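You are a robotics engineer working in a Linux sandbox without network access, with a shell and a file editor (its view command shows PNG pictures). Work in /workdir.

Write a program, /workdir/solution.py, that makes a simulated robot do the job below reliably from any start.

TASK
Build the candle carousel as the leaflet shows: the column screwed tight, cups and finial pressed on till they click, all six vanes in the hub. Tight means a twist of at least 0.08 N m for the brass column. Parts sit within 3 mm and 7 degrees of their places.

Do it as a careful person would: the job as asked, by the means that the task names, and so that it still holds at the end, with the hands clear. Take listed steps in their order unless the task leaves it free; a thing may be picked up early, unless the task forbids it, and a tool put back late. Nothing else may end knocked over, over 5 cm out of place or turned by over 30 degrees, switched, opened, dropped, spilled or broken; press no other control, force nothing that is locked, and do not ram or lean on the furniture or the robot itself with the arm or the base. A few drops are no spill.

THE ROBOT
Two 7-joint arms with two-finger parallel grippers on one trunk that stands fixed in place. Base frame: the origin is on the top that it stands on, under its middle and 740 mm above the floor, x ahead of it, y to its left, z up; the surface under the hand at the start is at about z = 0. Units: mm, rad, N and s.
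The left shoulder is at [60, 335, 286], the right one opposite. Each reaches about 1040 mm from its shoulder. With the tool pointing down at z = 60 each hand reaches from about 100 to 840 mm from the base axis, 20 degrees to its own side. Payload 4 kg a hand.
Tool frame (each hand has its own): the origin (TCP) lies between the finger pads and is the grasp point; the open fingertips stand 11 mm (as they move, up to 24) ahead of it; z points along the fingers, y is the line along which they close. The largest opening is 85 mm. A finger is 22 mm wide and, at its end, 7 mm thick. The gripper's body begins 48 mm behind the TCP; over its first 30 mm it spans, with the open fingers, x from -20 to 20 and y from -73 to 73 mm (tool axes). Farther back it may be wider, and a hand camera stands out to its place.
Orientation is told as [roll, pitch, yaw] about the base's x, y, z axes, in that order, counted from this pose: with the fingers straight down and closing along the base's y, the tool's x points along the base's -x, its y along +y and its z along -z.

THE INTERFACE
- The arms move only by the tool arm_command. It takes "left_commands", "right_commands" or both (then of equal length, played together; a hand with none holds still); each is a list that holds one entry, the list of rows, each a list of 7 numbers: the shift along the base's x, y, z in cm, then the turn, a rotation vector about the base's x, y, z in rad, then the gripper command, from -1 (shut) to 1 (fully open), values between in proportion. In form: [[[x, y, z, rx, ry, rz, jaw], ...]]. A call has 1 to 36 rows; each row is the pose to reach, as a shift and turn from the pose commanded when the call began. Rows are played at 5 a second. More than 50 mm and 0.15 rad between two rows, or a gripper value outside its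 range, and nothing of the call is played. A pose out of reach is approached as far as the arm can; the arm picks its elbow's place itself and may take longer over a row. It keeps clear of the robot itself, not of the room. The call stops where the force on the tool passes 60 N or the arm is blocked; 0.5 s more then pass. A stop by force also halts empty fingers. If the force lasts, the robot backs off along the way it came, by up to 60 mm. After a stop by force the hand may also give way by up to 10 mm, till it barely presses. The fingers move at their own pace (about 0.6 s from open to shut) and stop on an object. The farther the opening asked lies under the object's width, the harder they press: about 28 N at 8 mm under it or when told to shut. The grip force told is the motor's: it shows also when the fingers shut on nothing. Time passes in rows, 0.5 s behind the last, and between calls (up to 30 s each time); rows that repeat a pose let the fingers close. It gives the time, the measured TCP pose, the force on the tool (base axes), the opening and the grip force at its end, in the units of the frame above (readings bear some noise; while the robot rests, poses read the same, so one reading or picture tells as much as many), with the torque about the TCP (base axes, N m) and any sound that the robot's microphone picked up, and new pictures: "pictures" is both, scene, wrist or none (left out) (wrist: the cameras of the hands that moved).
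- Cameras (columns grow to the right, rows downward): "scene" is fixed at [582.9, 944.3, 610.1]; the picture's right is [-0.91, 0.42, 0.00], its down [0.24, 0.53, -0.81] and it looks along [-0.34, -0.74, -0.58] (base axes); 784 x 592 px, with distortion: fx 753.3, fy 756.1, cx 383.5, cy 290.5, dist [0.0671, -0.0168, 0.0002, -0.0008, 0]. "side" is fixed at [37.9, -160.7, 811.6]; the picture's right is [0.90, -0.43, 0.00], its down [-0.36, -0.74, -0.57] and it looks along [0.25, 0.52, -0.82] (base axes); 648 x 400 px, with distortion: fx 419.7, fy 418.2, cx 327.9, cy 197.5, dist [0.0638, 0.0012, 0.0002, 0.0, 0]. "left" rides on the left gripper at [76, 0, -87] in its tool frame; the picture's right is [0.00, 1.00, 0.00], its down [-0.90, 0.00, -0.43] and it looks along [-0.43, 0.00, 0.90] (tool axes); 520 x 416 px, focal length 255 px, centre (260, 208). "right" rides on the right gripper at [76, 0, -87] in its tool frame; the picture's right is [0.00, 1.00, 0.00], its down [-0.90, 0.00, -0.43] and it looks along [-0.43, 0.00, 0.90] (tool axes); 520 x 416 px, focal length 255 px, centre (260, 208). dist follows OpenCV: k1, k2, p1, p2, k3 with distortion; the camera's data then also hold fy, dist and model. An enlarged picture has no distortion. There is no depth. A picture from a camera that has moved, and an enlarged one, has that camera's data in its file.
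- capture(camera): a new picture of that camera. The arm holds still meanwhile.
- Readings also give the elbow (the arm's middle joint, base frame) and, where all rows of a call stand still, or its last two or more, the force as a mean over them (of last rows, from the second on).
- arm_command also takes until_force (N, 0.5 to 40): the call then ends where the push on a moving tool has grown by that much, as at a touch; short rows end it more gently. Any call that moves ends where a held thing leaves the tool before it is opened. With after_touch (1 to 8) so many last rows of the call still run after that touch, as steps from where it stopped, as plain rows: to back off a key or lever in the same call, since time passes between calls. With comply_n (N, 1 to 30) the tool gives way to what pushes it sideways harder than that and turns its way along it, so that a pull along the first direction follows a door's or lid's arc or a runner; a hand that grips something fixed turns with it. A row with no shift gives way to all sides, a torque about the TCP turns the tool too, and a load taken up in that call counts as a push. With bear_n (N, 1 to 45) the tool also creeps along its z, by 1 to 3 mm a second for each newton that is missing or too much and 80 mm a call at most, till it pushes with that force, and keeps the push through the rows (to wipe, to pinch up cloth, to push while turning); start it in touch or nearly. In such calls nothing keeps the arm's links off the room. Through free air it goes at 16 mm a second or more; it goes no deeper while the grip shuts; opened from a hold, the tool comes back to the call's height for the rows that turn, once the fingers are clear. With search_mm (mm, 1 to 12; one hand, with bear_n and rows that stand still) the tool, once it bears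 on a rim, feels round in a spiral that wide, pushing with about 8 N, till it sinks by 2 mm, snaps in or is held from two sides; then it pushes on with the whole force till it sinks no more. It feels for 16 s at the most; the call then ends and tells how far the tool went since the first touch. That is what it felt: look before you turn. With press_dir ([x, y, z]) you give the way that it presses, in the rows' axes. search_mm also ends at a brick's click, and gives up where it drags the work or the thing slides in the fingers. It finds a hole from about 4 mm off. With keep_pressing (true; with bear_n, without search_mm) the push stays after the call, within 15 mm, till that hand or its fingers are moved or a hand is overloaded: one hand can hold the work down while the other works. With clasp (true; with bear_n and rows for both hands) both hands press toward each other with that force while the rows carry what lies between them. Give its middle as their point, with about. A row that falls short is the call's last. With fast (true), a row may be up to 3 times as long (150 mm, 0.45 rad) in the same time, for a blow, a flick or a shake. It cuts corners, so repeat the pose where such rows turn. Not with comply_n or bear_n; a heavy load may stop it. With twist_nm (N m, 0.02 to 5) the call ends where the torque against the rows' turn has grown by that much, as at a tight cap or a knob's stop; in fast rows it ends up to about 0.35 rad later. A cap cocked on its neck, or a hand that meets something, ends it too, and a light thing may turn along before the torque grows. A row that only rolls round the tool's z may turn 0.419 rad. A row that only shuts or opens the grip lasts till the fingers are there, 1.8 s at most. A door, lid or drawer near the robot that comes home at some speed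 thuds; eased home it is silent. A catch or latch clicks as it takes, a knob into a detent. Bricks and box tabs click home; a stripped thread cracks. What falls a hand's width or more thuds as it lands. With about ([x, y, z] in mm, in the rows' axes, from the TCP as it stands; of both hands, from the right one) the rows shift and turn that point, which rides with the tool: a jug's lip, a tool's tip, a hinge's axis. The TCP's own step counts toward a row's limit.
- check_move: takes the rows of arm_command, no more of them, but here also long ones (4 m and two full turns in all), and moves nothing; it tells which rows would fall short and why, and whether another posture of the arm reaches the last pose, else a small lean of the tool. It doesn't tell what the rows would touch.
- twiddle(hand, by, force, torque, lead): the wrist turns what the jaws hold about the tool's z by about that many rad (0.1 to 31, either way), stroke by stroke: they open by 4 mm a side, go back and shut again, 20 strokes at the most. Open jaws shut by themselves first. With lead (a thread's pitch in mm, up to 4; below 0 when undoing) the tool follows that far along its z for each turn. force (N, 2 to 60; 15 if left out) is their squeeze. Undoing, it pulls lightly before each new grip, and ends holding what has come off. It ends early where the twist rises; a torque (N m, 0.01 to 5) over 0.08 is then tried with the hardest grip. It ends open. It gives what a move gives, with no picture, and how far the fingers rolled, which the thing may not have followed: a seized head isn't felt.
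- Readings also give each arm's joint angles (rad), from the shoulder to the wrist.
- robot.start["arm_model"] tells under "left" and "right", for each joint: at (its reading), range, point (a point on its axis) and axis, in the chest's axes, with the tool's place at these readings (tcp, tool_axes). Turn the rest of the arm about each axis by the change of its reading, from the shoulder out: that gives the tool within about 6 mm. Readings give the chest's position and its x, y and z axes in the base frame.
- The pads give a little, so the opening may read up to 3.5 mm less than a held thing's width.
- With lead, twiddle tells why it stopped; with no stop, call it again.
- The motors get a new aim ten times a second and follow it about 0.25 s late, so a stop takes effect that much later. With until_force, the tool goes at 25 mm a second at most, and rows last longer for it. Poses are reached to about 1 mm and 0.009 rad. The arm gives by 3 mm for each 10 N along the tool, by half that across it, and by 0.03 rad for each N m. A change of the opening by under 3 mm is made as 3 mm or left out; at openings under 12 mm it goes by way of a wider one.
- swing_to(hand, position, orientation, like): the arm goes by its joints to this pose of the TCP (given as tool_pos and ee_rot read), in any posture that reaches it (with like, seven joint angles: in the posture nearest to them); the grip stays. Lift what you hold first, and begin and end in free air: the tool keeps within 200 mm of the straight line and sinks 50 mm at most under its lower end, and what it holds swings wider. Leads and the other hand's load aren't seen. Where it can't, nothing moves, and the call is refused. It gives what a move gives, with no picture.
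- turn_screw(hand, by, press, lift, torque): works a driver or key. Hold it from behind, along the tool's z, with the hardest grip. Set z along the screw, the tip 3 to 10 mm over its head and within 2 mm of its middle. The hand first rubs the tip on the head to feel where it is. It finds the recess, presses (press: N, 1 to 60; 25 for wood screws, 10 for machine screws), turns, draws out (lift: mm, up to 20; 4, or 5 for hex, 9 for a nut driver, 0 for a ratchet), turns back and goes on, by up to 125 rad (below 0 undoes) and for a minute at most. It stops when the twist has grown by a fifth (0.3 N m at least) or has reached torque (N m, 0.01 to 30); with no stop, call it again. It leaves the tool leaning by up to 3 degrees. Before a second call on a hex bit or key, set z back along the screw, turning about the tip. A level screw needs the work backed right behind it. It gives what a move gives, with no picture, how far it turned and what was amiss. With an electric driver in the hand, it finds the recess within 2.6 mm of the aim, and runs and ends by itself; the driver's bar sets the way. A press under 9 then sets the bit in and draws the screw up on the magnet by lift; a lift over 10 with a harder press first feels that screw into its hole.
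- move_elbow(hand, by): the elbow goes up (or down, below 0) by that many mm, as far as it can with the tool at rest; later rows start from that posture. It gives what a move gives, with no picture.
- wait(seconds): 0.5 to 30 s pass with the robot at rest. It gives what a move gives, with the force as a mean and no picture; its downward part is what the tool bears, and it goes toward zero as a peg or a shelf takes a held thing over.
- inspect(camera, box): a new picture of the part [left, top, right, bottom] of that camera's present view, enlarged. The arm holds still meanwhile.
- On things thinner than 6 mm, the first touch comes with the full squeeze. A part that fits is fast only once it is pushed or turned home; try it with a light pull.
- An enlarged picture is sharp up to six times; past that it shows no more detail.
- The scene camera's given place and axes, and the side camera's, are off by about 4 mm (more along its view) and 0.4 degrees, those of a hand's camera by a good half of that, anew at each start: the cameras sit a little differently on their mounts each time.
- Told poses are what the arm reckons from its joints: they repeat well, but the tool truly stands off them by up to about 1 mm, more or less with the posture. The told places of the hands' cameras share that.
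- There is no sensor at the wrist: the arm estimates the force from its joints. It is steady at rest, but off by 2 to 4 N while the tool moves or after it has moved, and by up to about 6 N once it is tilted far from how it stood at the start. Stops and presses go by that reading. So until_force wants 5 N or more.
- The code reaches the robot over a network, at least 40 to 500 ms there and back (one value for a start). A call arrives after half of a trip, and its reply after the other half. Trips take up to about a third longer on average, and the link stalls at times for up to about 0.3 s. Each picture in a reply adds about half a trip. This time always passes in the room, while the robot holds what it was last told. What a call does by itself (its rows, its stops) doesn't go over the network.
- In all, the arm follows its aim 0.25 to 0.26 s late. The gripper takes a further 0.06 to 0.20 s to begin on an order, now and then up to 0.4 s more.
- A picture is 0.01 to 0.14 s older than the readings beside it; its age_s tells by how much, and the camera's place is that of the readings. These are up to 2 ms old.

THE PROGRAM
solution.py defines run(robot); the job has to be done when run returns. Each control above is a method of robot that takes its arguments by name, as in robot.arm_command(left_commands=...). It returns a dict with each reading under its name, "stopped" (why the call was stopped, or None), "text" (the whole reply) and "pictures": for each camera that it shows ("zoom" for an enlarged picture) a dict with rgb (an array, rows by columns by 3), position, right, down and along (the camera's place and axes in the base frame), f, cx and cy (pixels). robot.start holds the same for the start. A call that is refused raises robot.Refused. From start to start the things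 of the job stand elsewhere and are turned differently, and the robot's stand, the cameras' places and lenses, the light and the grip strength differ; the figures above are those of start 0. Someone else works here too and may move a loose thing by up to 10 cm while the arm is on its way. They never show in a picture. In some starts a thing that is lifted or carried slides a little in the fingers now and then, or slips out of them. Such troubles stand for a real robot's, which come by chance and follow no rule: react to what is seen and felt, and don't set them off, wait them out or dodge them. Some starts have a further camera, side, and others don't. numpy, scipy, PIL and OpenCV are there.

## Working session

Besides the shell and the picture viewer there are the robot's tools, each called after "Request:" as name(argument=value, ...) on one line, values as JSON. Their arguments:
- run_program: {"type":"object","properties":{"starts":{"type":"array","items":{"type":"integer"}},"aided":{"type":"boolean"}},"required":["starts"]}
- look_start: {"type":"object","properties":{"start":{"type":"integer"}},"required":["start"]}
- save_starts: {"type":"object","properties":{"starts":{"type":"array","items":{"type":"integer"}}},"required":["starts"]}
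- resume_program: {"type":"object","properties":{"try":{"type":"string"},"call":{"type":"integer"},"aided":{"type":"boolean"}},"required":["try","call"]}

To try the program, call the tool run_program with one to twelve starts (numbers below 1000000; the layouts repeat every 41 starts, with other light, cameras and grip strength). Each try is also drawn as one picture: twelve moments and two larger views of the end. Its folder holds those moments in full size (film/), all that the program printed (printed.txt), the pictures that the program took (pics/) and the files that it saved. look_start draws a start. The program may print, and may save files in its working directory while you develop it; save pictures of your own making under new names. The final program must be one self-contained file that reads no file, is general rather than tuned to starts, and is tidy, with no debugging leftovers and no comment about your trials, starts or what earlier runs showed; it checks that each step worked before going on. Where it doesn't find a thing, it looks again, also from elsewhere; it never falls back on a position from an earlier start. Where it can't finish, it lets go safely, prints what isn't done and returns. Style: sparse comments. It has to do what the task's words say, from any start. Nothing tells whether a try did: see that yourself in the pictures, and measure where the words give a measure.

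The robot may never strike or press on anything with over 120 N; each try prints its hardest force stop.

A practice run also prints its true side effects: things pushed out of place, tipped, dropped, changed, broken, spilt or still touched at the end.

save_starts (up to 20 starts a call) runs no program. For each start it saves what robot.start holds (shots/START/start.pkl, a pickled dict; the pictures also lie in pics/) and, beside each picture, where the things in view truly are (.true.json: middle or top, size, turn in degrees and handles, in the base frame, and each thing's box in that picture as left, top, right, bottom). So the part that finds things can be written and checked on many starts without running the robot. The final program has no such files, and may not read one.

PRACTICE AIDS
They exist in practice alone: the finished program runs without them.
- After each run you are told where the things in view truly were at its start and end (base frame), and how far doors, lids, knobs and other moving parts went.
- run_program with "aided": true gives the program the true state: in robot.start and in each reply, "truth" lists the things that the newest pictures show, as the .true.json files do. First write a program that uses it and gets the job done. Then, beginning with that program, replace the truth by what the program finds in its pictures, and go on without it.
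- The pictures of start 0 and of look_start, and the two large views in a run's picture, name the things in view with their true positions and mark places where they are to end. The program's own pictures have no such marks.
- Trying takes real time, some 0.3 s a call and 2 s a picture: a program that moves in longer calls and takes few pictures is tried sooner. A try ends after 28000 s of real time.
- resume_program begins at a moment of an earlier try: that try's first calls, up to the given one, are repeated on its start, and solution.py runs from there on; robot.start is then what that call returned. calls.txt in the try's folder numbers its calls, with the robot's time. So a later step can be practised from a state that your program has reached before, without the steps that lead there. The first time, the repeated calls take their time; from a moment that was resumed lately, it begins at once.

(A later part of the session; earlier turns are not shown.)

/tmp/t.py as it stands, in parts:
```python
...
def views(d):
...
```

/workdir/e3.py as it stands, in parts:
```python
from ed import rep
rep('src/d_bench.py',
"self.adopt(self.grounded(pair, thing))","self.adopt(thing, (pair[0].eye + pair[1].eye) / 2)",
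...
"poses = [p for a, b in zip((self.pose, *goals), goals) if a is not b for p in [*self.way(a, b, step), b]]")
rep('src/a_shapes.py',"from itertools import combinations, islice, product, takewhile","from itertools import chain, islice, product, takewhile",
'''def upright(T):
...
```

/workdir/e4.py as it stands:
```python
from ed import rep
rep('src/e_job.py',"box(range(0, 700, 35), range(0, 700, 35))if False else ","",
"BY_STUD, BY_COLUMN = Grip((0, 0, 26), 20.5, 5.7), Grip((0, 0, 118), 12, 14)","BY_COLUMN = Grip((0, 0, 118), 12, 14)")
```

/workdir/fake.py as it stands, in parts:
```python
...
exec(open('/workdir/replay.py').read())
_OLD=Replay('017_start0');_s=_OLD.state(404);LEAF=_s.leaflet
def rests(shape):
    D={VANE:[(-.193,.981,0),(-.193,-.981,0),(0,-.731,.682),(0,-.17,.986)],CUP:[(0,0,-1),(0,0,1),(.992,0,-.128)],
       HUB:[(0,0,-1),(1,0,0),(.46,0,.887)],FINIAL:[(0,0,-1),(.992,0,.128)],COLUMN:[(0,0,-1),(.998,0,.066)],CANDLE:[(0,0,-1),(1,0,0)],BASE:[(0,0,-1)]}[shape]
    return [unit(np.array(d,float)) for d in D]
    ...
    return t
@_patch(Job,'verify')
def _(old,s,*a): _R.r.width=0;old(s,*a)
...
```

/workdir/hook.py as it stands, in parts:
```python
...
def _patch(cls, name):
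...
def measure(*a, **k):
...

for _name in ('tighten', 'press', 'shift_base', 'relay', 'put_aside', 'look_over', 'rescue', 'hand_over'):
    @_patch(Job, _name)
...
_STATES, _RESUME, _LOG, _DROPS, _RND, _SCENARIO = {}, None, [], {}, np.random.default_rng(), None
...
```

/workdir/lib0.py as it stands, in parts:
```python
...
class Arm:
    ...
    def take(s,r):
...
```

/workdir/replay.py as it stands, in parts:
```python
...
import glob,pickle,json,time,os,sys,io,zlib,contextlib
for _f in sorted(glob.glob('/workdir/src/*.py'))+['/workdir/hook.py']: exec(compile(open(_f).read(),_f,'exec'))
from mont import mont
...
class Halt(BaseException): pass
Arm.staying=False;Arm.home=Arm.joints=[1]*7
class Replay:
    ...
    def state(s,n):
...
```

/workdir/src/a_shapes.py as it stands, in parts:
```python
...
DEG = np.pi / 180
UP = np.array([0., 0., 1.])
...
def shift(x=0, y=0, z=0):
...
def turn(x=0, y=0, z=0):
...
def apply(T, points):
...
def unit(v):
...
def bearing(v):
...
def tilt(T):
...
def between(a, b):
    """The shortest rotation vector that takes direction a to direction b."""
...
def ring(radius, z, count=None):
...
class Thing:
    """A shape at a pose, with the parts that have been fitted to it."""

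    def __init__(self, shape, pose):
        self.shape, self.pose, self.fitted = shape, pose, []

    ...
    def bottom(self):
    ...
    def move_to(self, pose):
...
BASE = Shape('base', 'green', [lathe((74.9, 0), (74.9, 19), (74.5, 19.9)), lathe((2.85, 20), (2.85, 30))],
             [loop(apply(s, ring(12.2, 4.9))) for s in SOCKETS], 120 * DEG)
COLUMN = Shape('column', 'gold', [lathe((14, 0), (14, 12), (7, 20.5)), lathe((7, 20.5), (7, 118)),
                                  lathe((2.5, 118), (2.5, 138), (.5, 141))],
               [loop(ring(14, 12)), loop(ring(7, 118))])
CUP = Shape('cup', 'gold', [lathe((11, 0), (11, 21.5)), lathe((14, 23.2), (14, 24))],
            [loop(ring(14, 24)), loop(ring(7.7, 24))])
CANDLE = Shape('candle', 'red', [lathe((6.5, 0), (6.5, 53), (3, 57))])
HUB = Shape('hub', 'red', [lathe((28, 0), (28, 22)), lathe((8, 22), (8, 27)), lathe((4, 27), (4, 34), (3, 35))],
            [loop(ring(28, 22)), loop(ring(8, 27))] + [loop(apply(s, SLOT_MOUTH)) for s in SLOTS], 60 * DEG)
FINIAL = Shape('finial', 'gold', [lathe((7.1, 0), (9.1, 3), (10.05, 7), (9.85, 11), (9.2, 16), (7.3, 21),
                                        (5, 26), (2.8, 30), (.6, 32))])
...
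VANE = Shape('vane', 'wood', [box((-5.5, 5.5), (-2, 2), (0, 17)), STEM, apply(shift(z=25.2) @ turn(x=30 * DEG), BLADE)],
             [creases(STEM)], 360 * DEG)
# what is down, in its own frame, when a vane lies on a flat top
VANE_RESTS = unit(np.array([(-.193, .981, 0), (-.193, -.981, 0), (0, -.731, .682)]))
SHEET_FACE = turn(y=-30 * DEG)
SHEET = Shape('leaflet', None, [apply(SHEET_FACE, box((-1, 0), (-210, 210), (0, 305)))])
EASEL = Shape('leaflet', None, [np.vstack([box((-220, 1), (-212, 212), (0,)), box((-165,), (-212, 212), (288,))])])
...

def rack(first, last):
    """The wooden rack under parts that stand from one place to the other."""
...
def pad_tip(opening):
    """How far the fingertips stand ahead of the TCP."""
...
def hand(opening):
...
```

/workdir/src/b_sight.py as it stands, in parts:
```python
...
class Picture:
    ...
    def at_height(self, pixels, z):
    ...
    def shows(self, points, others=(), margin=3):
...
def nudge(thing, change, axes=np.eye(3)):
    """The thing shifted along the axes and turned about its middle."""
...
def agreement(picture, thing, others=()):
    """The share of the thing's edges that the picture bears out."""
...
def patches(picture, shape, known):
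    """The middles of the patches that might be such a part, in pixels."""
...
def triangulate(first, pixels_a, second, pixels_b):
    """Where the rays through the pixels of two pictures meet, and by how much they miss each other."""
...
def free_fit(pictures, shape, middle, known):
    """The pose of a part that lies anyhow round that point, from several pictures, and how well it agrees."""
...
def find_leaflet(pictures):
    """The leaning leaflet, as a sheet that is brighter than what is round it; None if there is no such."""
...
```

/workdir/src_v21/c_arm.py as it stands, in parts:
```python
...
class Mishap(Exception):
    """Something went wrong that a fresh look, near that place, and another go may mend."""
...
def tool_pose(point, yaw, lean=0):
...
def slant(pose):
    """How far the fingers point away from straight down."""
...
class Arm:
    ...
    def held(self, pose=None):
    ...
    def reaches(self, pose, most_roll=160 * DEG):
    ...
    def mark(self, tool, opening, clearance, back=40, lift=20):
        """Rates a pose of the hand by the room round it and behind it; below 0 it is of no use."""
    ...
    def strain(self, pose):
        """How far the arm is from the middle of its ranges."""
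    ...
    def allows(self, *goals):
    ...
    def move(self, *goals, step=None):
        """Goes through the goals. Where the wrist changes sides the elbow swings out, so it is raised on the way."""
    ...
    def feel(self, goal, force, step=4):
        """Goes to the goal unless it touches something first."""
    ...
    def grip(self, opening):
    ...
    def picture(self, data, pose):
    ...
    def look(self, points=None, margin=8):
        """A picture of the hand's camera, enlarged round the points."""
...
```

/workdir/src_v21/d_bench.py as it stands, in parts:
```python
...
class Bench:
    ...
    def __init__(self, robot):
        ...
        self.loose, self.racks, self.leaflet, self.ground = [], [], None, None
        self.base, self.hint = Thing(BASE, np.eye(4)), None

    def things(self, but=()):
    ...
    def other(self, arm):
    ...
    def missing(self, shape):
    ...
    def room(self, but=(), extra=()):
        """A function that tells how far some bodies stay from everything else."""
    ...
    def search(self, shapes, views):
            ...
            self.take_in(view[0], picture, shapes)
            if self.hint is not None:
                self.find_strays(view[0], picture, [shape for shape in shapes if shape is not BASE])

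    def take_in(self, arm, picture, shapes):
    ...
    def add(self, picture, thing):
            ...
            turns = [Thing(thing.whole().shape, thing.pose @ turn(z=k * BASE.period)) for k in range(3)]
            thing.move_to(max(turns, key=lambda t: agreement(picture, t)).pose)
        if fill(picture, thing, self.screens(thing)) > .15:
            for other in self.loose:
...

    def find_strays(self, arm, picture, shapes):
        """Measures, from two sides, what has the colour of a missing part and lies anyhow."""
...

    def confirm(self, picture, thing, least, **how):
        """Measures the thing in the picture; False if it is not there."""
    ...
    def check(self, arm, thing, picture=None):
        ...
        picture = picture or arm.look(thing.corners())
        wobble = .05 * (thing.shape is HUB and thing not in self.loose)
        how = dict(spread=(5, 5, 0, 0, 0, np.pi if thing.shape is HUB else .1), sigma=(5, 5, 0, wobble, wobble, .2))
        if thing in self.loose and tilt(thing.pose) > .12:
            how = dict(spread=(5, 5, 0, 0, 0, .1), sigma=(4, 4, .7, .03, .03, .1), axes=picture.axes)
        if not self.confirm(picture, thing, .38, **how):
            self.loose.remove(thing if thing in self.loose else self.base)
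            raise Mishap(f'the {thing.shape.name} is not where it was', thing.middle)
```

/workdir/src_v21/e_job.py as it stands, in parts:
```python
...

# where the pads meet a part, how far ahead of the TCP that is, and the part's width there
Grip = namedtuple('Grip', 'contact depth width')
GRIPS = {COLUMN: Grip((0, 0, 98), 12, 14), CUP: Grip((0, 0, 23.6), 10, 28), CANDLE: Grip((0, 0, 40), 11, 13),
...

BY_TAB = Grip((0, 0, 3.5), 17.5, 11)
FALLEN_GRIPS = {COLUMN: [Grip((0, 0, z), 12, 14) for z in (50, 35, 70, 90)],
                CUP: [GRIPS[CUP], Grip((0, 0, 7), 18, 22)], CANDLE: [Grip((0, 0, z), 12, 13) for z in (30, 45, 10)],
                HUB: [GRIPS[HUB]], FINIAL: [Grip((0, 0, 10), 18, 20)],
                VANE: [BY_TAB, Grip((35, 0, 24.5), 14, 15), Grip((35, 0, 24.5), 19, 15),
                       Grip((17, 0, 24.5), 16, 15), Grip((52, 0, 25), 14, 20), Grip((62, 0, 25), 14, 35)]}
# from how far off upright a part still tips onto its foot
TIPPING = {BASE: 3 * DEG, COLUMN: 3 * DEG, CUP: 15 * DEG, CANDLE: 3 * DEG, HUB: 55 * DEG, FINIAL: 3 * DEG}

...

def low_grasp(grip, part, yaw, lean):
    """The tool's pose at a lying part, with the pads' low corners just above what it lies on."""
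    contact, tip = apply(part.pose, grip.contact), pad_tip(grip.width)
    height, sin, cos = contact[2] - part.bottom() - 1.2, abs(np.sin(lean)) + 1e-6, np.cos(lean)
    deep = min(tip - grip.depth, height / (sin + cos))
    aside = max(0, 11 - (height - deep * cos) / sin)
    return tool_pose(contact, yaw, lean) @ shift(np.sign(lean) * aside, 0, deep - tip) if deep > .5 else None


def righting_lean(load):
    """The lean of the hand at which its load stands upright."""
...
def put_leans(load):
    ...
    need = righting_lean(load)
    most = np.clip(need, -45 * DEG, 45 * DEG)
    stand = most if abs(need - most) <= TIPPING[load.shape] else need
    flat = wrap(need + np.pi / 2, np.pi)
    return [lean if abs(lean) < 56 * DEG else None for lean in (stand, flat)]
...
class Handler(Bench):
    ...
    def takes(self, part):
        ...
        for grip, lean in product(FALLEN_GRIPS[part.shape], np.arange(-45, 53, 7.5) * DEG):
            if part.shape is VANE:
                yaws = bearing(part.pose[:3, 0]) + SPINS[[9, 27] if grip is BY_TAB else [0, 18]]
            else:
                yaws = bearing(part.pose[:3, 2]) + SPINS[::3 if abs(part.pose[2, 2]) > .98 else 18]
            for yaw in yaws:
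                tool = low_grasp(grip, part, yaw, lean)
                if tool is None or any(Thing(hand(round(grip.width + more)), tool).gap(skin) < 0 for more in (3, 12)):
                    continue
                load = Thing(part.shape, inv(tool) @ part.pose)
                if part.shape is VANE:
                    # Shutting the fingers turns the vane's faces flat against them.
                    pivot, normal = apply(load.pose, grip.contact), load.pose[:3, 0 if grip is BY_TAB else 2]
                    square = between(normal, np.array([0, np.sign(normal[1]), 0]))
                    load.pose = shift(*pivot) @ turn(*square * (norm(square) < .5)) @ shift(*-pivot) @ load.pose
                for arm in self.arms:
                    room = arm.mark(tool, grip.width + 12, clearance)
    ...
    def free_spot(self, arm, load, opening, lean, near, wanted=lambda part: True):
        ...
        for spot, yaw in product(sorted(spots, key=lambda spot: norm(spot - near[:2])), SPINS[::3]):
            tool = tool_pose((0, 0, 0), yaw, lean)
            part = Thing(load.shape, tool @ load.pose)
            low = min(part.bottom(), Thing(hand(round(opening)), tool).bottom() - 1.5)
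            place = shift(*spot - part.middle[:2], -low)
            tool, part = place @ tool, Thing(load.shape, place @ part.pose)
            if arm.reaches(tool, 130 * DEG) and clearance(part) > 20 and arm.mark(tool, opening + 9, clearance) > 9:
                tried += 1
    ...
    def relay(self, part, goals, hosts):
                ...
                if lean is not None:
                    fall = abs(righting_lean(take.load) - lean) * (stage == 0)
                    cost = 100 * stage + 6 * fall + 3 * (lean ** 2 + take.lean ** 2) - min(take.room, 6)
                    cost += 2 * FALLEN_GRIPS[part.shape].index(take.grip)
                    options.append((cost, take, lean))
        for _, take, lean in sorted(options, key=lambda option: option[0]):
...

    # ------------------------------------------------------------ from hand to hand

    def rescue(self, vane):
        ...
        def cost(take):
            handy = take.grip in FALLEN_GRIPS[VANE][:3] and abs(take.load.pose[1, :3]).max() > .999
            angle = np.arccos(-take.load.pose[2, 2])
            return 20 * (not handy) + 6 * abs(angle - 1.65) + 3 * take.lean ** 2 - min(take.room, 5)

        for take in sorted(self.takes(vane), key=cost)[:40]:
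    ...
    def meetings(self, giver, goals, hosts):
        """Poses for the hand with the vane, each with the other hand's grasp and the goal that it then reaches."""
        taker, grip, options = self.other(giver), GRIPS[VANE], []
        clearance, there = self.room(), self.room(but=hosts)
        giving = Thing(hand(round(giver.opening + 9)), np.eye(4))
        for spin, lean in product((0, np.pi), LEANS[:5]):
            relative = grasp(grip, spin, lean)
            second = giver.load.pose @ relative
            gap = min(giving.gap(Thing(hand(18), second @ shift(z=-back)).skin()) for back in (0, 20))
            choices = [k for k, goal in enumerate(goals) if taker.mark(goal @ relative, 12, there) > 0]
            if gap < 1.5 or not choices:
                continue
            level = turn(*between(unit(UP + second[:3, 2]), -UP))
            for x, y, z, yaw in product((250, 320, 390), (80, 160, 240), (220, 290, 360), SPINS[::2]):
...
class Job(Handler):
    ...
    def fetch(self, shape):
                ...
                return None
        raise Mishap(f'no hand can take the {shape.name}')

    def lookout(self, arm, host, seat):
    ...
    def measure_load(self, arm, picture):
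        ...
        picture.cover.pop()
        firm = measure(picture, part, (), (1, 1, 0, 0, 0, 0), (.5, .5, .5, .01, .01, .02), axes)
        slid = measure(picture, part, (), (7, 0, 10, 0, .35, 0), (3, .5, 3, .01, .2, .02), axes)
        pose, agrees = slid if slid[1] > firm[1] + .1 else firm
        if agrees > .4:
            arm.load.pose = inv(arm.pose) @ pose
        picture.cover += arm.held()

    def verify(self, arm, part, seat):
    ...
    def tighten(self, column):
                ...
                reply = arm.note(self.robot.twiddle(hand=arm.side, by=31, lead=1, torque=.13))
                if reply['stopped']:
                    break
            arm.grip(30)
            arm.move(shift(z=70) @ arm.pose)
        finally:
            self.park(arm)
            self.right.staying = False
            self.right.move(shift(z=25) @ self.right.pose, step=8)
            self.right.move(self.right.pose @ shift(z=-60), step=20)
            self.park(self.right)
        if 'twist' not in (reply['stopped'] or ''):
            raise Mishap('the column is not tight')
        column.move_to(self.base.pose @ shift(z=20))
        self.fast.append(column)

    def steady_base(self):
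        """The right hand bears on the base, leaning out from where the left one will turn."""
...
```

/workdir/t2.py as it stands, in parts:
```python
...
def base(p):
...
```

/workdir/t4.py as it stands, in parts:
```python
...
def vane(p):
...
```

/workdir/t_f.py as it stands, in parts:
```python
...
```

```bash
cd /workdir; cat > /tmp/e.py <<'EOF'
import sys; sys.path.insert(0,'/workdir'); from ed import rep
s=open('/workdir/src/d_bench.py').read()
a=s.index('    def find_strays'); b=s.index('    def confirm')
new='''    def stations(self, arm, point):
        """Two more poses to look at a point from, roughly square to each other from where the hand is."""
        around, clearance = point + ring(25, 0, 8), self.room()

        def merit(offset):
            pose = shift(*offset) @ arm.pose
            return arm.picture(arm.lens, pose).shows(around, self.things()).sum() - norm(pose[:3, 3] - point) / 300

        offsets = [offset for offset in sorted(ring(100, 0, 12), key=merit, reverse=True)
                   if arm.mark(shift(*offset) @ arm.pose, 85, clearance, 0, 0) > 8]
        square = [offset for offset in offsets if abs(unit(offset) @ unit(offsets[0])) < .6]
        return [pose for pose in (shift(*offset) @ arm.pose for offset in offsets[:1] + square[:1]) if arm.allows(pose)]

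    def find_strays(self, arm, picture, shapes):
        """Measures, from three sides, what has the colour of a missing part and lies anyhow."""
        spots = [(shape, pixel, picture.at_height(pixel, 10))
                 for shape in filter(self.missing, shapes) for pixel in patches(picture, shape, self.things())]
        spots = sorted(spots, key=lambda spot: norm(spot[2][:2] - self.hint[:2]))[:3]
        stations = self.stations(arm, spots[0][2]) if spots else []
        if not stations:
            return

        def closeup(shape, point):
            return arm.look([point], 1.5 * shape.size + 10)

        firsts = [closeup(shape, point) for shape, _, point in spots]
        second, leads = self.view(arm, stations[0]), []
        for (shape, pixel, _), first in zip(spots, firsts):
            if again := patches(second, shape, self.things()):
                points, miss = triangulate(picture, [pixel], second, again)
                miss[abs(points[:, 2] - 100) > 125] = 99
                if miss.min() < shape.size / 2:
                    middle = points[miss.argmin()]
                    leads.append((shape, middle, [first, closeup(shape, middle)]))
        if leads and stations[1:]:
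            self.travel(arm, stations[1])
        for shape, middle, pictures in leads:
            if self.missing(shape):
                pictures += [closeup(shape, middle) for _ in stations[1:]]
                thing, agrees = free_fit(pictures, shape, middle, self.things())
                if agrees > .42:
                    self.adopt(thing, np.mean([picture.eye for picture in pictures], 0))

    def adopt(self, thing, eye):
        """Notes a stray part, set exactly on the table, a rack or the base if it nearly is."""
        for down in thing.shape.rests:
            if norm(change := between(thing.pose[:3, :3] @ down, -UP)) < .07:
                thing = nudge(thing, [0, 0, 0, *change])
        for level in (0, 20):
            if abs(thing.bottom() - level) < 4.5:
                ray = thing.middle - eye
                thing = nudge(thing, [*ray * (level - thing.bottom()) / ray[2], 0, 0, 0])
        self.loose.append(thing)

'''
s=s[:a]+new+s[b:]
open('/workdir/src/d_bench.py','w').write(s)
rep('src/d_bench.py',
"""        if thing in self.loose and tilt(thing.pose) > .12:
            how = dict(spread=(5, 5, 0, 0, 0, .1), sigma=(4, 4, .7, .03, .03, .1), axes=picture.axes)
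""","""        if thing in self.strays and not (thing.is_at_rest() and abs(thing.bottom()) < .1):
            how = dict(spread=(5, 5, 0, 0, 0, .1), sigma=(4, 4, 2, .04, .04, .1), axes=picture.axes)
""")
EOF
grep -n "self.loose" src/*.py | wc -l; python - <<'EOF'
import sys; sys.argv=['x']
exec(open('/workdir/replay.py').read())
# stable rests of convex hulls for reference
for sh in (CUP,FINIAL,HUB,COLUMN,CANDLE):
    P=sh.corners; P=np.c_[norm(P[:,:2],axis=1),P[:,2]]; P=np.unique(P.round(2),axis=0); P=np.r_[P,P*[-1,1]]
    h=ConvexHull(P)
    print(sh.name,[(np.round(np.degrees(np.arccos(-e[1])),1),round(float(norm(P[s[0]]-P[s[1]])),1)) for e,s in zip(h.equations,h.simplices) if e[0]>=-1e-6])
EOF
```

```text
18
cup [(np.float64(82.6), 23.4), (np.float64(0.0), 22.0), (np.float64(90.0), 0.8), (np.float64(180.0), 28.0)]
finial [(np.float64(0.0), 14.2), (np.float64(76.6), 4.1), (np.float64(56.3), 3.6), (np.float64(92.9), 4.0), (np.float64(97.4), 5.0), (np.float64(180.0), 1.2), (np.float64(137.7), 3.0), (np.float64(118.8), 4.6), (np.float64(110.8), 5.3), (np.float64(114.7), 5.5)]
hub [(np.float64(0.0), 56.0), (np.float64(90.0), 22.0), (np.float64(152.5), 28.2), (np.float64(180.0), 6.0)]
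column [(np.float64(0.0), 28.0), (np.float64(90.0), 12.0), (np.float64(93.8), 106.2), (np.float64(123.7), 3.6), (np.float64(102.7), 20.5), (np.float64(180.0), 1.0)]
candle [(np.float64(0.0), 13.0), (np.float64(90.0), 53.0), (np.float64(131.2), 5.3), (np.float64(180.0), 6.0)]
```

```bash
cd /workdir; cat > /tmp/e.py <<'EOF'
import sys; sys.path.insert(0,'/workdir'); from ed import rep
rep('src/a_shapes.py',
"""# what is down, in its own frame, when a vane lies on a flat top
VANE_RESTS = unit(np.array([(-.193, .981, 0), (-.193, -.981, 0), (0, -.731, .682)]))
""","",
'''def rack(first, last):''',
'''# how parts rest on a flat top: a round part's tilts in degrees, and what is down in a vane's own frame
REST_TILTS = {COLUMN: (0, 93.8), CUP: (0, 82.6, 180), CANDLE: (0, 90), HUB: (0, 90, 152.5), FINIAL: (0, 110.8)}
VANE_RESTS = unit(np.array([(-.193, .981, 0), (-.193, -.981, 0), (0, -.731, .682)]))


def to_rest(thing):
    """The least turn that lets the part rest on a flat top."""
    rests = VANE_RESTS if thing.shape is VANE else [
        apply(turn(z=bearing(-thing.pose[2])) @ turn(y=-angle * DEG), -UP) for angle in REST_TILTS[thing.shape]]
    return min((between(thing.pose[:3, :3] @ down, -UP) for down in rests), key=norm)


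def rack(first, last):''',
'''    """A shape at a pose, with the parts that have been fitted to it."""
''','''    """A shape at a pose, with the parts that have been fitted to it."""
    doubt = 0  # how unsure its height and tilt are, up to 1
''')
s=open('/workdir/src/d_bench.py').read()
a=s.index('    def find_strays'); b=s.index('    def confirm')
new='''    def stations(self, arm, point):
        """Two more poses to look at a point from, roughly square to each other from where the hand is."""
        around, clearance = point + ring(25, 0, 8), self.room()

        def merit(offset):
            pose = shift(*offset) @ arm.pose
            return arm.picture(arm.lens, pose).shows(around, self.things()).sum() - norm(pose[:3, 3] - point) / 300

        offsets = [offset for offset in sorted(ring(100, 0, 12), key=merit, reverse=True)
                   if arm.mark(shift(*offset) @ arm.pose, 85, clearance, 0, 0) > 8]
        square = [offset for offset in offsets if abs(unit(offset) @ unit(offsets[0])) < .6]
        return [pose for pose in (shift(*offset) @ arm.pose for offset in offsets[:1] + square[:1]) if arm.allows(pose)]

    def find_strays(self, arm, picture, shapes):
        """Measures, from three sides, what has the colour of a missing part and lies anyhow."""
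        spots = [(shape, pixel, picture.at_height(pixel, 10))
                 for shape in filter(self.missing, shapes) for pixel in patches(picture, shape, self.things())]
        spots = sorted(spots, key=lambda spot: norm(spot[2][:2] - self.hint[:2]))[:3]
        stations = self.stations(arm, spots[0][2]) if spots else []
        if not stations:
            return

        def closeup(shape, point):
            return arm.look([point], 1.5 * shape.size + 10)

        firsts = [closeup(shape, point) for shape, _, point in spots]
        second, leads = self.view(arm, stations[0]), []
        for (shape, pixel, _), first in zip(spots, firsts):
            if again := patches(second, shape, self.things()):
                points, miss = triangulate(picture, [pixel], second, again)
                miss[abs(points[:, 2] - 100) > 125] = 99
                if miss.min() < shape.size / 2:
                    middle = points[miss.argmin()]
                    leads.append((shape, middle, [first, closeup(shape, middle)]))
        if leads and stations[1:]:
            self.travel(arm, stations[1])
        for shape, middle, pictures in leads:
            if self.missing(shape):
                pictures += [closeup(shape, middle) for _ in stations[1:]]
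                thing, agrees = free_fit(pictures, shape, middle, self.things())
                if agrees > .42 and all(norm(t.middle - thing.middle) > 6 for t in self.things()):
                    self.adopt(thing, np.mean([picture.eye for picture in pictures], 0))

    def adopt(self, thing, eye):
        """Notes a stray part, set exactly on the table, a rack or the base if it nearly is."""
        resting = norm(to_rest(thing)) < .09
        settled, ray = nudge(thing, [0, 0, 0, *to_rest(thing) * resting]), thing.middle - eye
        thing.doubt = 1
        for level in (0, 20):
            if abs(settled.bottom() - level) < 4.5:
                thing = nudge(settled, [*ray * (level - settled.bottom()) / ray[2], 0, 0, 0])
                thing.doubt = .2 if resting else .6
        self.loose.append(thing)

'''
s=s[:a]+new+s[b:]
open('/workdir/src/d_bench.py','w').write(s)
rep('src/d_bench.py',
"""        wobble = .05 * (thing.shape is HUB and thing not in self.loose)
        how = dict(spread=(5, 5, 0, 0, 0, np.pi if thing.shape is HUB else .1), sigma=(5, 5, 0, wobble, wobble, .2))
        if thing in self.loose and tilt(thing.pose) > .12:
            how = dict(spread=(5, 5, 0, 0, 0, .1), sigma=(4, 4, .7, .03, .03, .1), axes=picture.axes)
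        if not self.confirm(picture, thing, .38, **how):
""","""        wobble = .05 * (1 if thing.shape is HUB and thing not in self.loose else thing.doubt)
        spin = np.pi if thing.shape is HUB and tilt(thing.pose) < .12 else .1
        if not self.confirm(picture, thing, .38, spread=(5, 5, 0, 0, 0, spin),
                            sigma=(5, 5, 2.5 * thing.doubt, wobble, wobble, .2)):
""")
EOF
git diff --stat 2>/dev/null; cp src_v21/d_bench.py src/d_bench.py; python /tmp/e.py; sed -n '/def confirm/,$p' src/d_bench.py
```

```text
    def confirm(self, picture, thing, least, **how):
        """Measures the thing in the picture; False if it is not there."""
        model, others = thing, self.screens(thing)
        if thing is self.base:
            model, others = thing.whole(), [t for t in others if t not in thing.family(but=HUB)]
        pose, agrees = measure(picture, model, others, **how)
        if agrees > least:
            thing.move_to(pose)
        return agrees > least

    def check(self, arm, thing, picture=None):
        """Measures a thing from close by."""
        picture = picture or arm.look(thing.corners())
        wobble = .05 * (1 if thing.shape is HUB and thing not in self.loose else thing.doubt)
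        spin = np.pi if thing.shape is HUB and tilt(thing.pose) < .12 else .1
        if not self.confirm(picture, thing, .38, spread=(5, 5, 0, 0, 0, spin),
                            sigma=(5, 5, 2.5 * thing.doubt, wobble, wobble, .2)):
            self.loose.remove(thing if thing in self.loose else self.base)
            raise Mishap(f'the {thing.shape.name} is not where it was', thing.middle)
```

```bash
cd /workdir; grep -h "  load" runs/0{17,19,20}_start*/log.txt | awk '{print $4,$5}' | sort | awk '{a[$1]=a[$1]" "$2} END{for(k in a)print k,a[k]}'; grep -h -B3 -A3 "MEET" runs/020_start*/log.txt | cut -c1-190
```

```text
column  0.52 0.63 0.63 0.64 0.64 0.64 0.64 0.64 0.65 0.65 0.65 0.67
finial  0.67 0.67 0.67 0.68 0.68 0.69 0.72 0.73 0.73 0.73 0.74
vane  0.26 0.40 0.41 0.46 0.47 0.49 0.49 0.52 0.53 0.53 0.53 0.53 0.54 0.55 0.55 0.56 0.57 0.57 0.58 0.59 0.59 0.61 0.61 0.61 0.61 0.61 0.63 0.64 0.64 0.64 0.65 0.65 0.65 0.65 0.65 0.67 0.67 0.68 0.69 0.69 0.69 0.72
hub  0.66 0.75 0.75 0.76 0.77 0.77 0.77 0.77 0.77 0.79 0.80
candle  0.55 0.59 0.61 0.63 0.63 0.63 0.64 0.65 0.65 0.66 0.67 0.68 0.68 0.68 0.68 0.68 0.69 0.69 0.69 0.69 0.70 0.70 0.70 0.71 0.71 0.71 0.71 0.72 0.72 0.72 0.72 0.74 0.74
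cup  0.62 0.66 0.66 0.67 0.67 0.67 0.68 0.68 0.68 0.70 0.70 0.71 0.73 0.74 0.74 0.75 0.75 0.75 0.75 0.75 0.76 0.76 0.76 0.77 0.77 0.77 0.77 0.77 0.78 0.79 0.79 0.80 0.80
[606 975s]   feel off [0.3 0.3 0.2]
[609 979s]   got 34.4
[609 979s] HAND_OVER   
[624 1003s]   MEET 0.72 [431.3 286.2 293.6] slants 67 66 shifted [-1.6 -1.2  1.1] at [407.  254.8 281.5] err [-1.  -1.2  0.5] tilt 66.5/67 yaw -165/-165.0
[627 1006s] MISHAP the fingers did not get the vane
[627 1006s] -- advance cpu 45
[627 1006s] PUT_ASIDE 
--
[683 1082s]   got 11.1
[683 1082s] HAND_OVER   
[687 1097s]   move_elbow left [237.1, 306.1, 666.9]
[699 1110s]   MEET 0.79 [216.2 142.7 237.3] slants 40 40 shifted [ 0.5 -0.5  1.3] at [241.8 119.7 214.2] err [ 0.8 -1.3  0.2] tilt 40.7/41 yaw -72/-71.0
[705 1119s] DROP vane at [256.  169.6 234.7]
[706 1122s] heard thud
[706 1122s] MISHAP the vane slipped out of the fingers
```

```bash
cd /workdir; cat > /tmp/e.py <<'EOF'
import sys; sys.path.insert(0,'/workdir'); from ed import rep
rep('src/e_job.py',
"""# where the pads meet a part, how far ahead of the TCP that is, and the part's width there
Grip = namedtuple('Grip', 'contact depth width')""",
"""# where the pads meet a part, how far ahead of the TCP that is, the part's width there, and across what on a vane
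Grip = namedtuple('Grip', 'contact depth width across', defaults=[None])""",
"""BY_TAB = Grip((0, 0, 3.5), 17.5, 11)
""","",
"""                VANE: [BY_TAB, Grip((35, 0, 24.5), 14, 15), Grip((35, 0, 24.5), 19, 15),
                       Grip((17, 0, 24.5), 16, 15), Grip((52, 0, 25), 14, 20), Grip((62, 0, 25), 14, 35)]}
""",
"""                VANE: [Grip((0, 0, 3.5), 17.5, 11, (1, 0, 0)), Grip((35, 0, 24.5), 14, 15, (0, 0, 1)),
                       Grip((35, 0, 24.5), 19, 15, (0, 0, 1)), Grip((62, 0, 25.2), 19, 2, (0, -.5, .866)),
                       Grip((17, 0, 24.5), 18, 15, (0, 0, 1)), Grip((12, 0, 24.5), 19, 4, (0, 1, 0))]}
""",
"FINIAL: 3 * DEG}","FINIAL: 15 * DEG}",
'''def low_grasp(grip, part, yaw, lean):
    """The tool's pose at a lying part, with the pads' low corners just above what it lies on."""
    contact, tip = apply(part.pose, grip.contact), pad_tip(grip.width)
    height, sin, cos = contact[2] - part.bottom() - 1.2, abs(np.sin(lean)) + 1e-6, np.cos(lean)
    deep = min(tip - grip.depth, height / (sin + cos))
    aside = max(0, 11 - (height - deep * cos) / sin)
    return tool_pose(contact, yaw, lean) @ shift(np.sign(lean) * aside, 0, deep - tip) if deep > .5 else None
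''',
'''def closings(grip, part):
    """The yaws and slopes of the lines along which the fingers may close on a fallen part."""
    if grip.across is None:
        return [(bearing(part.pose[:3, 2]) + spin, 0) for spin in SPINS[::3 if abs(part.pose[2, 2]) > .98 else 18]]
    lines = [(bearing(line) - np.pi / 2, np.arcsin(line[2])) for line in np.outer((1, -1), part.pose[:3, :3] @ grip.across)]
    return [(yaw, 0) for yaw, slope in lines if abs(slope) < .35] + [line for line in lines if .1 < abs(line[1]) < .8]


def low_grasp(grip, part, yaw, slope, lean):
    """The tool's pose at a lying part, with the pads' low corners just above what it lies on."""
    contact, tip = apply(part.pose, grip.contact), pad_tip(grip.width)
    height = (contact[2] - part.bottom() - 1.2 - abs(np.sin(slope)) * (grip.width / 2 + 13)) / np.cos(slope)
    sin, cos = abs(np.sin(lean)) + 1e-6, np.cos(lean)
    deep = min(tip - grip.depth, height / (sin + cos))
    aside = max(0, 11 - (height - deep * cos) / sin)
    if deep > .5:
        hold = tool_pose((0, 0, 0), 0, lean) @ shift(np.sign(lean) * aside, 0, deep - tip)
        return shift(*contact) @ turn(z=yaw) @ turn(x=slope) @ hold


def lowered(load, opening, yaw, lean):
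    """The tool's pose at which its load or its fingers come down on the table, the load over the origin."""
    tool = tool_pose((0, 0, 0), yaw, lean)
    part = Thing(load.shape, tool @ load.pose)
    return shift(*-part.middle[:2], -min(part.bottom(), Thing(hand(round(opening)), tool).bottom() - 1.5)) @ tool


def second_grasps(vane, opening):
    """The usual grasps that a hand which holds the vane leaves free, with their leans and the gaps."""
    giving = Thing(hand(round(opening + 9)), np.eye(4))
    for spin, lean in product((0, np.pi), LEANS[:5]):
        relative = grasp(GRIPS[VANE], spin, lean)
        gap = min(giving.gap(Thing(hand(18), vane.pose @ relative @ shift(z=-back)).skin()) for back in (0, 20))
        if gap > 1.5:
            yield relative, lean, gap
''',
"""    most = np.clip(need, -45 * DEG, 45 * DEG)
    stand = most if abs(need - most) <= TIPPING[load.shape] else need
""",
"""    stand = np.sign(need) * min(abs(need), max(45 * DEG, abs(need) - TIPPING[load.shape]))
""",
"""            if part.shape is VANE:
                yaws = bearing(part.pose[:3, 0]) + SPINS[[9, 27] if grip is BY_TAB else [0, 18]]
            else:
                yaws = bearing(part.pose[:3, 2]) + SPINS[::3 if abs(part.pose[2, 2]) > .98 else 18]
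            for yaw in yaws:
                tool = low_grasp(grip, part, yaw, lean)
                if tool is None or any(Thing(hand(round(grip.width + more)), tool).gap(skin) < 0 for more in (3, 12)):
                    continue
                load = Thing(part.shape, inv(tool) @ part.pose)
                if part.shape is VANE:
                    # Shutting the fingers turns the vane's faces flat against them.
                    pivot, normal = apply(load.pose, grip.contact), load.pose[:3, 0 if grip is BY_TAB else 2]
                    square = between(normal, np.array([0, np.sign(normal[1]), 0]))
                    load.pose = shift(*pivot) @ turn(*square * (norm(square) < .5)) @ shift(*-pivot) @ load.pose
""",
"""            for yaw, slope in closings(grip, part):
                tool = low_grasp(grip, part, yaw, slope, lean)
                if tool is None or slant(tool) > 54 * DEG:
                    continue
                load = Thing(part.shape, inv(tool) @ part.pose)
                if grip.across:
                    # Shutting the fingers turns the vane's faces flat against them.
                    pivot, normal = apply(load.pose, grip.contact), load.pose[:3, :3] @ grip.across
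                    square = between(normal, np.array([0, np.sign(normal[1]), 0]))
                    load.pose = shift(*pivot) @ turn(*square) @ shift(*-pivot) @ load.pose
                if (Thing(hand(round(grip.width + 12)), tool).gap(skin) < 0
                        or hand(round(grip.width + 3)).gap(load.skin()).min() < 0):
                    continue
""",
"""            tool = tool_pose((0, 0, 0), yaw, lean)
            part = Thing(load.shape, tool @ load.pose)
            low = min(part.bottom(), Thing(hand(round(opening)), tool).bottom() - 1.5)
            place = shift(*spot - part.middle[:2], -low)
            tool, part = place @ tool, Thing(load.shape, place @ part.pose)
""",
"""            tool = shift(*spot) @ lowered(load, opening, yaw, lean)
            part = Thing(load.shape, tool @ load.pose)
""",
"""                    fall = abs(righting_lean(take.load) - lean) * (stage == 0)
                    cost = 100 * stage + 6 * fall + 3 * (lean ** 2 + take.lean ** 2) - min(take.room, 6)
                    cost += 2 * FALLEN_GRIPS[part.shape].index(take.grip)
""",
"""                    topple = abs(righting_lean(take.load) - lean) * (stage == 0)
                    drop = Thing(part.shape, lowered(take.load, take.grip.width, 0, lean) @ take.load.pose).bottom()
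                    cost = 100 * stage + 6 * topple + .6 * drop + 3 * lean ** 2 + effort(take)
""",
"""            handy = take.grip in FALLEN_GRIPS[VANE][:3] and abs(take.load.pose[1, :3]).max() > .999
            angle = np.arccos(-take.load.pose[2, 2])
            return 20 * (not handy) + 6 * abs(angle - 1.65) + 3 * take.lean ** 2 - min(take.room, 5)
""",
"""            handy = any(second_grasps(take.load, take.grip.width))
            return 20 * (not handy) + 6 * abs(np.arccos(-take.load.pose[2, 2]) - 1.6) + effort(take)
""",
"""        taker, grip, options = self.other(giver), GRIPS[VANE], []
        clearance, there = self.room(), self.room(but=hosts)
        giving = Thing(hand(round(giver.opening + 9)), np.eye(4))
        for spin, lean in product((0, np.pi), LEANS[:5]):
            relative = grasp(grip, spin, lean)
            second = giver.load.pose @ relative
            gap = min(giving.gap(Thing(hand(18), second @ shift(z=-back)).skin()) for back in (0, 20))
            choices = [k for k, goal in enumerate(goals) if taker.mark(goal @ relative, 12, there) > 0]
            if gap < 1.5 or not choices:
                continue
""",
"""        taker, options = self.other(giver), []
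        clearance, there = self.room(), self.room(but=hosts)
        for relative, lean, gap in second_grasps(giver.load, giver.opening):
            second = giver.load.pose @ relative
            choices = [k for k, goal in enumerate(goals) if taker.mark(goal @ relative, 12, there) > 0]
            if not choices:
                continue
""",
'''def righting_lean(load):''',
'''def effort(take):
    """What speaks against that way to take up a fallen part."""
    rank = FALLEN_GRIPS[take.load.shape].index(take.grip)
    return rank + 3 * slant(take.tool) ** 2 + take.arm.strain(take.tool) - min(take.room, 5)


def righting_lean(load):''',
'''    # ------------------------------------------------------------ from hand to hand
''',
'''    def pushes(self, part):
        """Arms, and poses between which their shut fingertips push the part toward free room."""
        clearance, skin = self.room(but=[part]), part.skin()
        middle, options = self.base.middle + (0, 100, 0), []
        for way in ring(1, 0, 16):
            rooms = [clearance(Thing(part.shape, shift(*far * way) @ part.pose)) for far in (0, 10, 25, 45)]
            if min(rooms) > min(rooms[0], 2) - 1.5:
                merit = rooms[-1] + 4 * way @ unit(middle - part.middle)
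                options += [(merit - 4 * abs(side) + self.chance.uniform(0, 8), way, side) for side in (0, -.7, .7)]
        for _, way, side in sorted(options, key=lambda option: -option[0]):
            across = np.cross(UP, way)
            aim = part.middle + across * side * abs((skin - part.middle) @ across).max()
            for level, spin, lean in product((1.5, 21.5), SPINS[::9], LEANS[[0, 3, 4]]):
                tool = tool_pose(aim, bearing(way) + spin, lean)
                tool = shift(z=level - Thing(hand(0), tool).bottom()) @ tool
                line = [shift(*-back * way) @ tool for back in range(90, -10, -3)]
                free = list(takewhile(lambda pose: Thing(hand(0), pose).gap(skin) > 3, line))
                for arm in self.arms if 0 < len(free) < len(line) else ():
                    stroke = [shift(*far * way) @ free[-1] for far in (0, 15, 30, 45)]
                    if all(arm.mark(pose, 0, clearance, 0) > -.5 for pose in stroke):
                        yield arm, stroke[0], stroke[-1]

    def shove(self, part):
        for arm, first, last in islice(self.pushes(part), 20):
            if self.route(arm, shift(z=45) @ first, 0, [first, last]):
                self.travel(arm, shift(z=45) @ first, 0)
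                if not arm.feel(first, 7, 3):
                    arm.feel(last, 9, 3)
                arm.move(shift(z=45) @ arm.pose, step=10)
                self.loose.remove(part)
                self.hint = part.middle + (last - first)[:3, 3]
                return True

    # ------------------------------------------------------------ from hand to hand
''',
"""        raise Mishap(f'no hand can take the {shape.name}')
""",
"""        if not any(map(self.shove, parts)):
            raise Mishap(f'no hand can take the {shape.name}')
""",
"""        if self.hint is not None:
            if self.base in self.loose and any""",
"""        if self.hint is not None:
            self.search([BASE], chain(self.views_of(self.hint), self.rounds(*self.arms)))
            if self.base in self.loose and any""",
"""        firm = measure(picture, part, (), (1, 1, 0, 0, 0, 0), (.5, .5, .5, .01, .01, .02), axes)
        slid = measure(picture, part, (), (7, 0, 10, 0, .35, 0), (3, .5, 3, .01, .2, .02), axes)
        pose, agrees = slid if slid[1] > firm[1] + .1 else firm
        if agrees > .4:
            arm.load.pose = inv(arm.pose) @ pose
        picture.cover += arm.held()
""",
"""        fits = [(*measure(picture, part, (), (1, 1, 0, 0, 0, 0), (.5, .5, .5, .01, .01, .02), axes), 0)]
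        for x, z, odds in (1, 0, .07), (0, 1, .07), (1, 1, .14):
            spread, sigma = (11 * x, 0, 14 * z, 0, .35, 0), (.5 + 2.5 * x, .5, .5 + 2.5 * z, .01, .2, .02)
            fits.append((*measure(picture, part, (), spread, sigma, axes), odds))
        pose, agrees, _ = max(fits, key=lambda fit: fit[1] - fit[2])
        if agrees < .36:
            raise Mishap(f'the {part.shape.name} lies askew in the fingers')
        arm.load.pose = inv(arm.pose) @ pose
        picture.cover += arm.held()
""",
"""                if reply['stopped']:
                    break
            arm.grip(30)
            arm.move(shift(z=70) @ arm.pose)
        finally:
            self.park(arm)
            self.right.staying = False
            self.right.move(shift(z=25) @ self.right.pose, step=8)
            self.right.move(self.right.pose @ shift(z=-60), step=20)
            self.park(self.right)
        if 'twist' not in (reply['stopped'] or ''):
            raise Mishap('the column is not tight')
        column.move_to(self.base.pose @ shift(z=20))
        self.fast.append(column)
""",
"""                if reply['stopped']:
                    break
            if 'twist' in (reply['stopped'] or ''):
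                column.move_to(self.base.pose @ shift(z=20))
                self.fast.append(column)
            arm.grip(30)
            arm.move(shift(z=70) @ arm.pose)
        finally:
            self.right.staying = False
            self.right.move(shift(z=25) @ self.right.pose, step=8)
            self.right.move(self.right.pose @ shift(z=-60), step=20)
        for arm in self.arms:
            self.park(arm)
        if column not in self.fast:
            raise Mishap('the column is not tight')
""")
rep('src/d_bench.py',
"""        self.base, self.hint = Thing(BASE, np.eye(4)), None
""","""        self.base, self.hint, self.chance = Thing(BASE, np.eye(4)), None, np.random.default_rng(0)
""",
"""            thing.move_to(max(turns, key=lambda t: agreement(picture, t)).pose)
""","""            thing.move_to(max(turns, key=lambda t: agreement(picture, t) + .04 * (t is turns[0])).pose)
""")
rep('fake.py',"FINIAL:[(0,0,-1),(.992,0,.128)]","FINIAL:[(0,0,-1),(.935,0,.355)]",",(0,-.17,.986)]","]",
"_OLD=Replay('017_start0');_s=_OLD.state(404);LEAF=_s.leaflet","_OLD=Replay('017_start0');_s=_OLD.state(404);LEAF=_s.leaflet\nif os.path.exists('/workdir/tmp/leaf0.npy'): LEAF=Thing(EASEL,np.load('/workdir/tmp/leaf0.npy'))",
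"@_patch(Job,'verify')","""@_patch(Handler,'shove')
def _(old,s,part):
    ok=old(s,part)
    if ok: _R.r.world.append(Thing(part.shape,shift(*s.hint-part.middle)@part.pose));_LOG.append('PUT x shove x x x x x x x')
    return ok
@_patch(Job,'verify')""")
rep('replay.py',"Arm.staying=False;","Bench.chance=np.random.default_rng(0);Arm.staying=False;")
rep('hook.py',"'rescue', 'hand_over')","'rescue', 'hand_over', 'shove')")
EOF
python /tmp/e.py; cat /tmp/t2.py
```

```text
exec(open('/tmp/t.py').read().split('for d in sorted')[0])
for d in sorted(glob.glob('/workdir/runs/01[679]*')+glob.glob('/workdir/runs/020*')):
    job,V=views(d);t0=time.time();t=find_leaflet(V[:2])
    if not t: print(d,'none');continue
    print(d[-10:],t.pose[:2,3],bearing(t.pose[:3,0])/DEG,[round(agreement(p,Thing(SHEET,t.pose)),2) for p in V[:3]],time.time()-t0)
    Y,Z=np.meshgrid(np.arange(-250,250.,1.2),np.arange(330,-20,-1.2));P=apply(t.pose@SHEET_FACE,np.stack([0*Z,Y,Z],-1).reshape(-1,3))
    for p in V[:3]:
        px=p.project(P).reshape(*Y.shape,2).astype(np.float32);im=cv2.remap(p.rgb,px[...,0],px[...,1],1).astype(np.uint8)
        cv2.rectangle(im,(int(40/1.2),int(25/1.2)),(int(460/1.2),int(330/1.2)),(255,0,255))
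        ims.append(im)
mont(ims[::3],'tmp/a.png',4)
```

```bash
cd /workdir; cat > /tmp/t3.py <<'EOF'
exec(open('/tmp/t.py').read().split('for d in sorted')[0])
job,V=views('/workdir/runs/017_start0');t=find_leaflet(V[:2]);np.save('/workdir/tmp/leaf0.npy',t.pose);print(t.pose)
EOF
python /tmp/t3.py; (timeout 550 python t_r.py VANE 0 14 > tmp/o1.txt 2>&1 &); timeout 500 python t_f.py 0 1; timeout 300 python t_r.py FINIAL 0 6; cat tmp/o1.txt
```

```text
[[ -0.7  -0.7   0.  414.1]
 [  0.7  -0.7   0.  198.4]
 [  0.    0.    1.    0. ]
 [  0.    0.    0.    1. ]]
0 the carousel is built lco0 lba0 lcu10 lcu10 lcu10 lca0 lca0 lca0 lhu0 lfi0 rva22 rva2 rva2 rva2 rva2 rva2 [320. 240.] 16s
1 the carousel is built lco0 lba0 lcu10 lcu10 lcu10 lca0 lca0 lca0 lhu10 lfi0 rva22 rva2 rva2 rva2 rva2 rva2 [320. 240.] 16s
0 rest 1 [366. 450.] gap 21 ok 2s PICK left t111 l45 y146 | PUT finial t15 d5.5 l51 | PICK left t0 l0 y-150
1 rest 0 [270. 491.] gap 21 ok 0s PICK left t0 l0 y-140
2 rest 1 [308. 496.] gap 21 ok 4s PICK right t111 l52 y-119 | PUT finial t13 d5.1 l45 | PICK left t0 l0 y-160
3 rest 1 [298. 550.] gap 21 ok 1s PICK left t111 l45 y-142 | PUT finial t15 d5.5 l51 | PICK left t0 l0 y-140
4 rest 1 [336. 493.] gap 21 ok 4s PICK right t111 l52 y-116 | PUT finial t13 d5.1 l45 | PICK left t0 l0 y-160
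5 rest 1 [315. 365.] gap 21 ok 1s PICK left t111 l45 y-158 | PUT finial t15 d5.5 l51 | PICK left t0 l0 y-160
0 rest 1 [258. 118.] gap 13 there is no free spot for the vane 4s PICK right t90 l15 y2 | PUT_ASIDE [23 33s] PUT_ASIDE
1 rest 1 [202. 185.] gap 21 ok 3s PICK right t90 l0 y-145  [290.7 178.5 231.2] slants 45 45 shifte
2 rest 0 [216. 113.] gap 15 ok 2s PICK right t90 l22 y-21  [296.2 164.1 218.5] slants 56 56 shifte
3 rest 0 [197.  82.] gap 3 ok 2s PICK right t90 l0 y-33  [401.1 283.3 231.2] slants 45 45 shifte
4 rest 2 [270. 144.] gap 4 ok 2s PICK right t133 l0 y-52  [373.4 290.8 299. ] slants 67 67 shifte
5 rest 2 [226. 130.] gap 16 ok 2s PICK right t133 l30 y-161  [289.9 262.5 234.1] slants 52 52 shifte
6 rest 1 [187. 207.] gap 21 ok 3s PICK right t90 l0 y-52  [290.7 178.5 231.2] slants 45 45 shifte
7 rest 1 [161.   8.] gap 10 ok 2s PICK left t90 l0 y87  [209.3 141.5 231.2] slants 45 45 shifte
8 rest 0 [197.  44.] gap 14 ok 2s PICK right t90 l7 y-167  [271.  195.  220.4] slants 45 45 shifte
9 rest 2 [120. 163.] gap 10 ok 4s PICK left t133 l37 y63  [404.8  39.2 375.3] slants 48 48 shifte
10 rest 2 [252. 183.] gap 7 ok 2s PICK right t133 l45 y-148  [286.4 177.7 235.2] slants 44 44 shifte
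11 rest 0 [ 89. 234.] gap 5 ok 4s PICK left t90 l52 y99  [188.5 142.7 183.4] slants 53 53 shifte
12 rest 0 [225. 165.] gap 5 ok 3s PICK right t90 l0 y175  [358.2 267.  221.9] slants 46 46 shifte
13 rest 2 [202.  95.] gap 1 a vane is not in sight 1s 
```

```bash
cd /workdir; sed -i "s/@_patch(Handler,'shove')/@_patch(Job,'shove')/" fake.py; cat > /tmp/d.py <<'EOF'
import sys; sys.argv=['x','VANE','0','1']
exec(open('/workdir/t_r.py').read())
print('\n'.join(_LOG))
a=job.right;print(a.load.pose.round(2),a.opening,list(second_grasps(a.load,a.opening)))
cl=job.room()
spots = np.array(list(product(range(0, 700, 35), repeat=2)));spots = spots[(spots @ job.ground[:, :2].T + job.ground[:, 2]).max(1) < 0]
print(len(spots))
for spot in spots[::7]:
    tool=shift(*spot)@lowered(a.load,a.opening,-np.pi/2,0);p=Thing(VANE,tool@a.load.pose)
    print(spot,a.reaches(tool,130*DEG),round(cl(p)),round(a.mark(tool,a.opening+9,cl),1))
EOF
python /tmp/d.py
```

```text
0 rest 1 [258. 118.] gap 13 there is no free spot for the vane 4s PICK right t90 l15 y2 | PUT_ASIDE [23 33s] PUT_ASIDE
[12 15s] RESCUE vane
[13 15s] PICK right vane [221.8 133.6   3. ] tilt 90 lean 15 yaw 2
[15 16s] heard snap
[16 21s] heard snap
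[17 22s] heard snap
[18 26s] heard snap
[19 27s] heard snap
[20 29s] heard snap
[20 29s]   feel off [0. 0. 0.]
[21 30s] heard snap
[22 31s] heard snap
[23 33s] heard snap
[23 33s]   got 15
[23 33s] HAND_OVER   
[23 33s] PUT_ASIDE 
[[-0.9  0.4 -0.  27.4]
 [-0.  -0.  -1.  24.5]
 [-0.4 -0.9  0.  32.9]
 [ 0.   0.   0.   1. ]] 15 [(array([[-1. ,  0. ,  0. ,  7.5],
       [ 0. ,  1. ,  0. ,  0. ],
       [-0. ,  0. , -1. , 43.7],
       [ 0. ,  0. ,  0. ,  1. ]]), np.float64(0.0), np.float64(3.588274379187194)), (array([[-1. ,  0. ,  0.2,  4.3],
       [ 0. ,  1. ,  0. ,  0. ],
       [-0.2,  0. , -1. , 43.4],
       [ 0. ,  0. ,  0. ,  1. ]]), np.float64(-0.17453292519943295), np.float64(6.879190422753002)), (array([[-0.9,  0. ,  0.3,  1.1],
       [ 0. ,  1. ,  0. ,  0. ],
       [-0.3,  0. , -0.9, 42.6],
       [ 0. ,  0. ,  0. ,  1. ]]), np.float64(-0.3490658503988659), np.float64(8.606600039592472)), (array([[ 1. , -0. , -0. ,  7.5],
       [-0. , -1. ,  0. , -0. ],
       [-0. ,  0. , -1. , 43.7],
       [ 0. ,  0. ,  0. ,  1. ]]), np.float64(0.0), np.float64(3.7831853005630673)), (array([[ 1. , -0. , -0.2, 10.7],
       [-0. , -1. ,  0. , -0. ],
       [-0.2,  0. , -1. , 43.4],
       [ 0. ,  0. ,  0. ,  1. ]]), np.float64(-0.17453292519943295), np.float64(1.7066487850131757)), (array([[ 1. , -0. ,  0.2,  4.3],
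       [-0. , -1. , -0. ,  0. ],
       [ 0.2,  0. , -1. , 43.4],
       [ 0. ,  0. ,  0. ,  1. ]]), np.float64(0.17453292519943295), np.float64(6.159791863444461)), (array([[ 0.9, -0. ,  0.3,  1.1],
       [-0. , -1. , -0. ,  0. ],
       [ 0.3,  0. , -0.9, 42.6],
       [ 0. ,  0. ,  0. ,  1. ]]), np.float64(0.3490658503988659), np.float64(8.764256485865161))]
99
[ 35 140] True 0 2.0
[105 140] True 18 11.0
[140 140] True 0 6.6
[175 105] True -2 -5.6
[175 350] True 21 -7.1
[210 280] True 21 10.9
[245 210] True -1 -3.9
[245 455] False 21 -99
[280 350] True 2 -99
[315 280] True -2 -33.5
[350 245] True -2 -33.6
[350 490] False 21 -99
[420 315] False 19 -99
[455 420] False 21 -99
[560 455] False -1 -99
```

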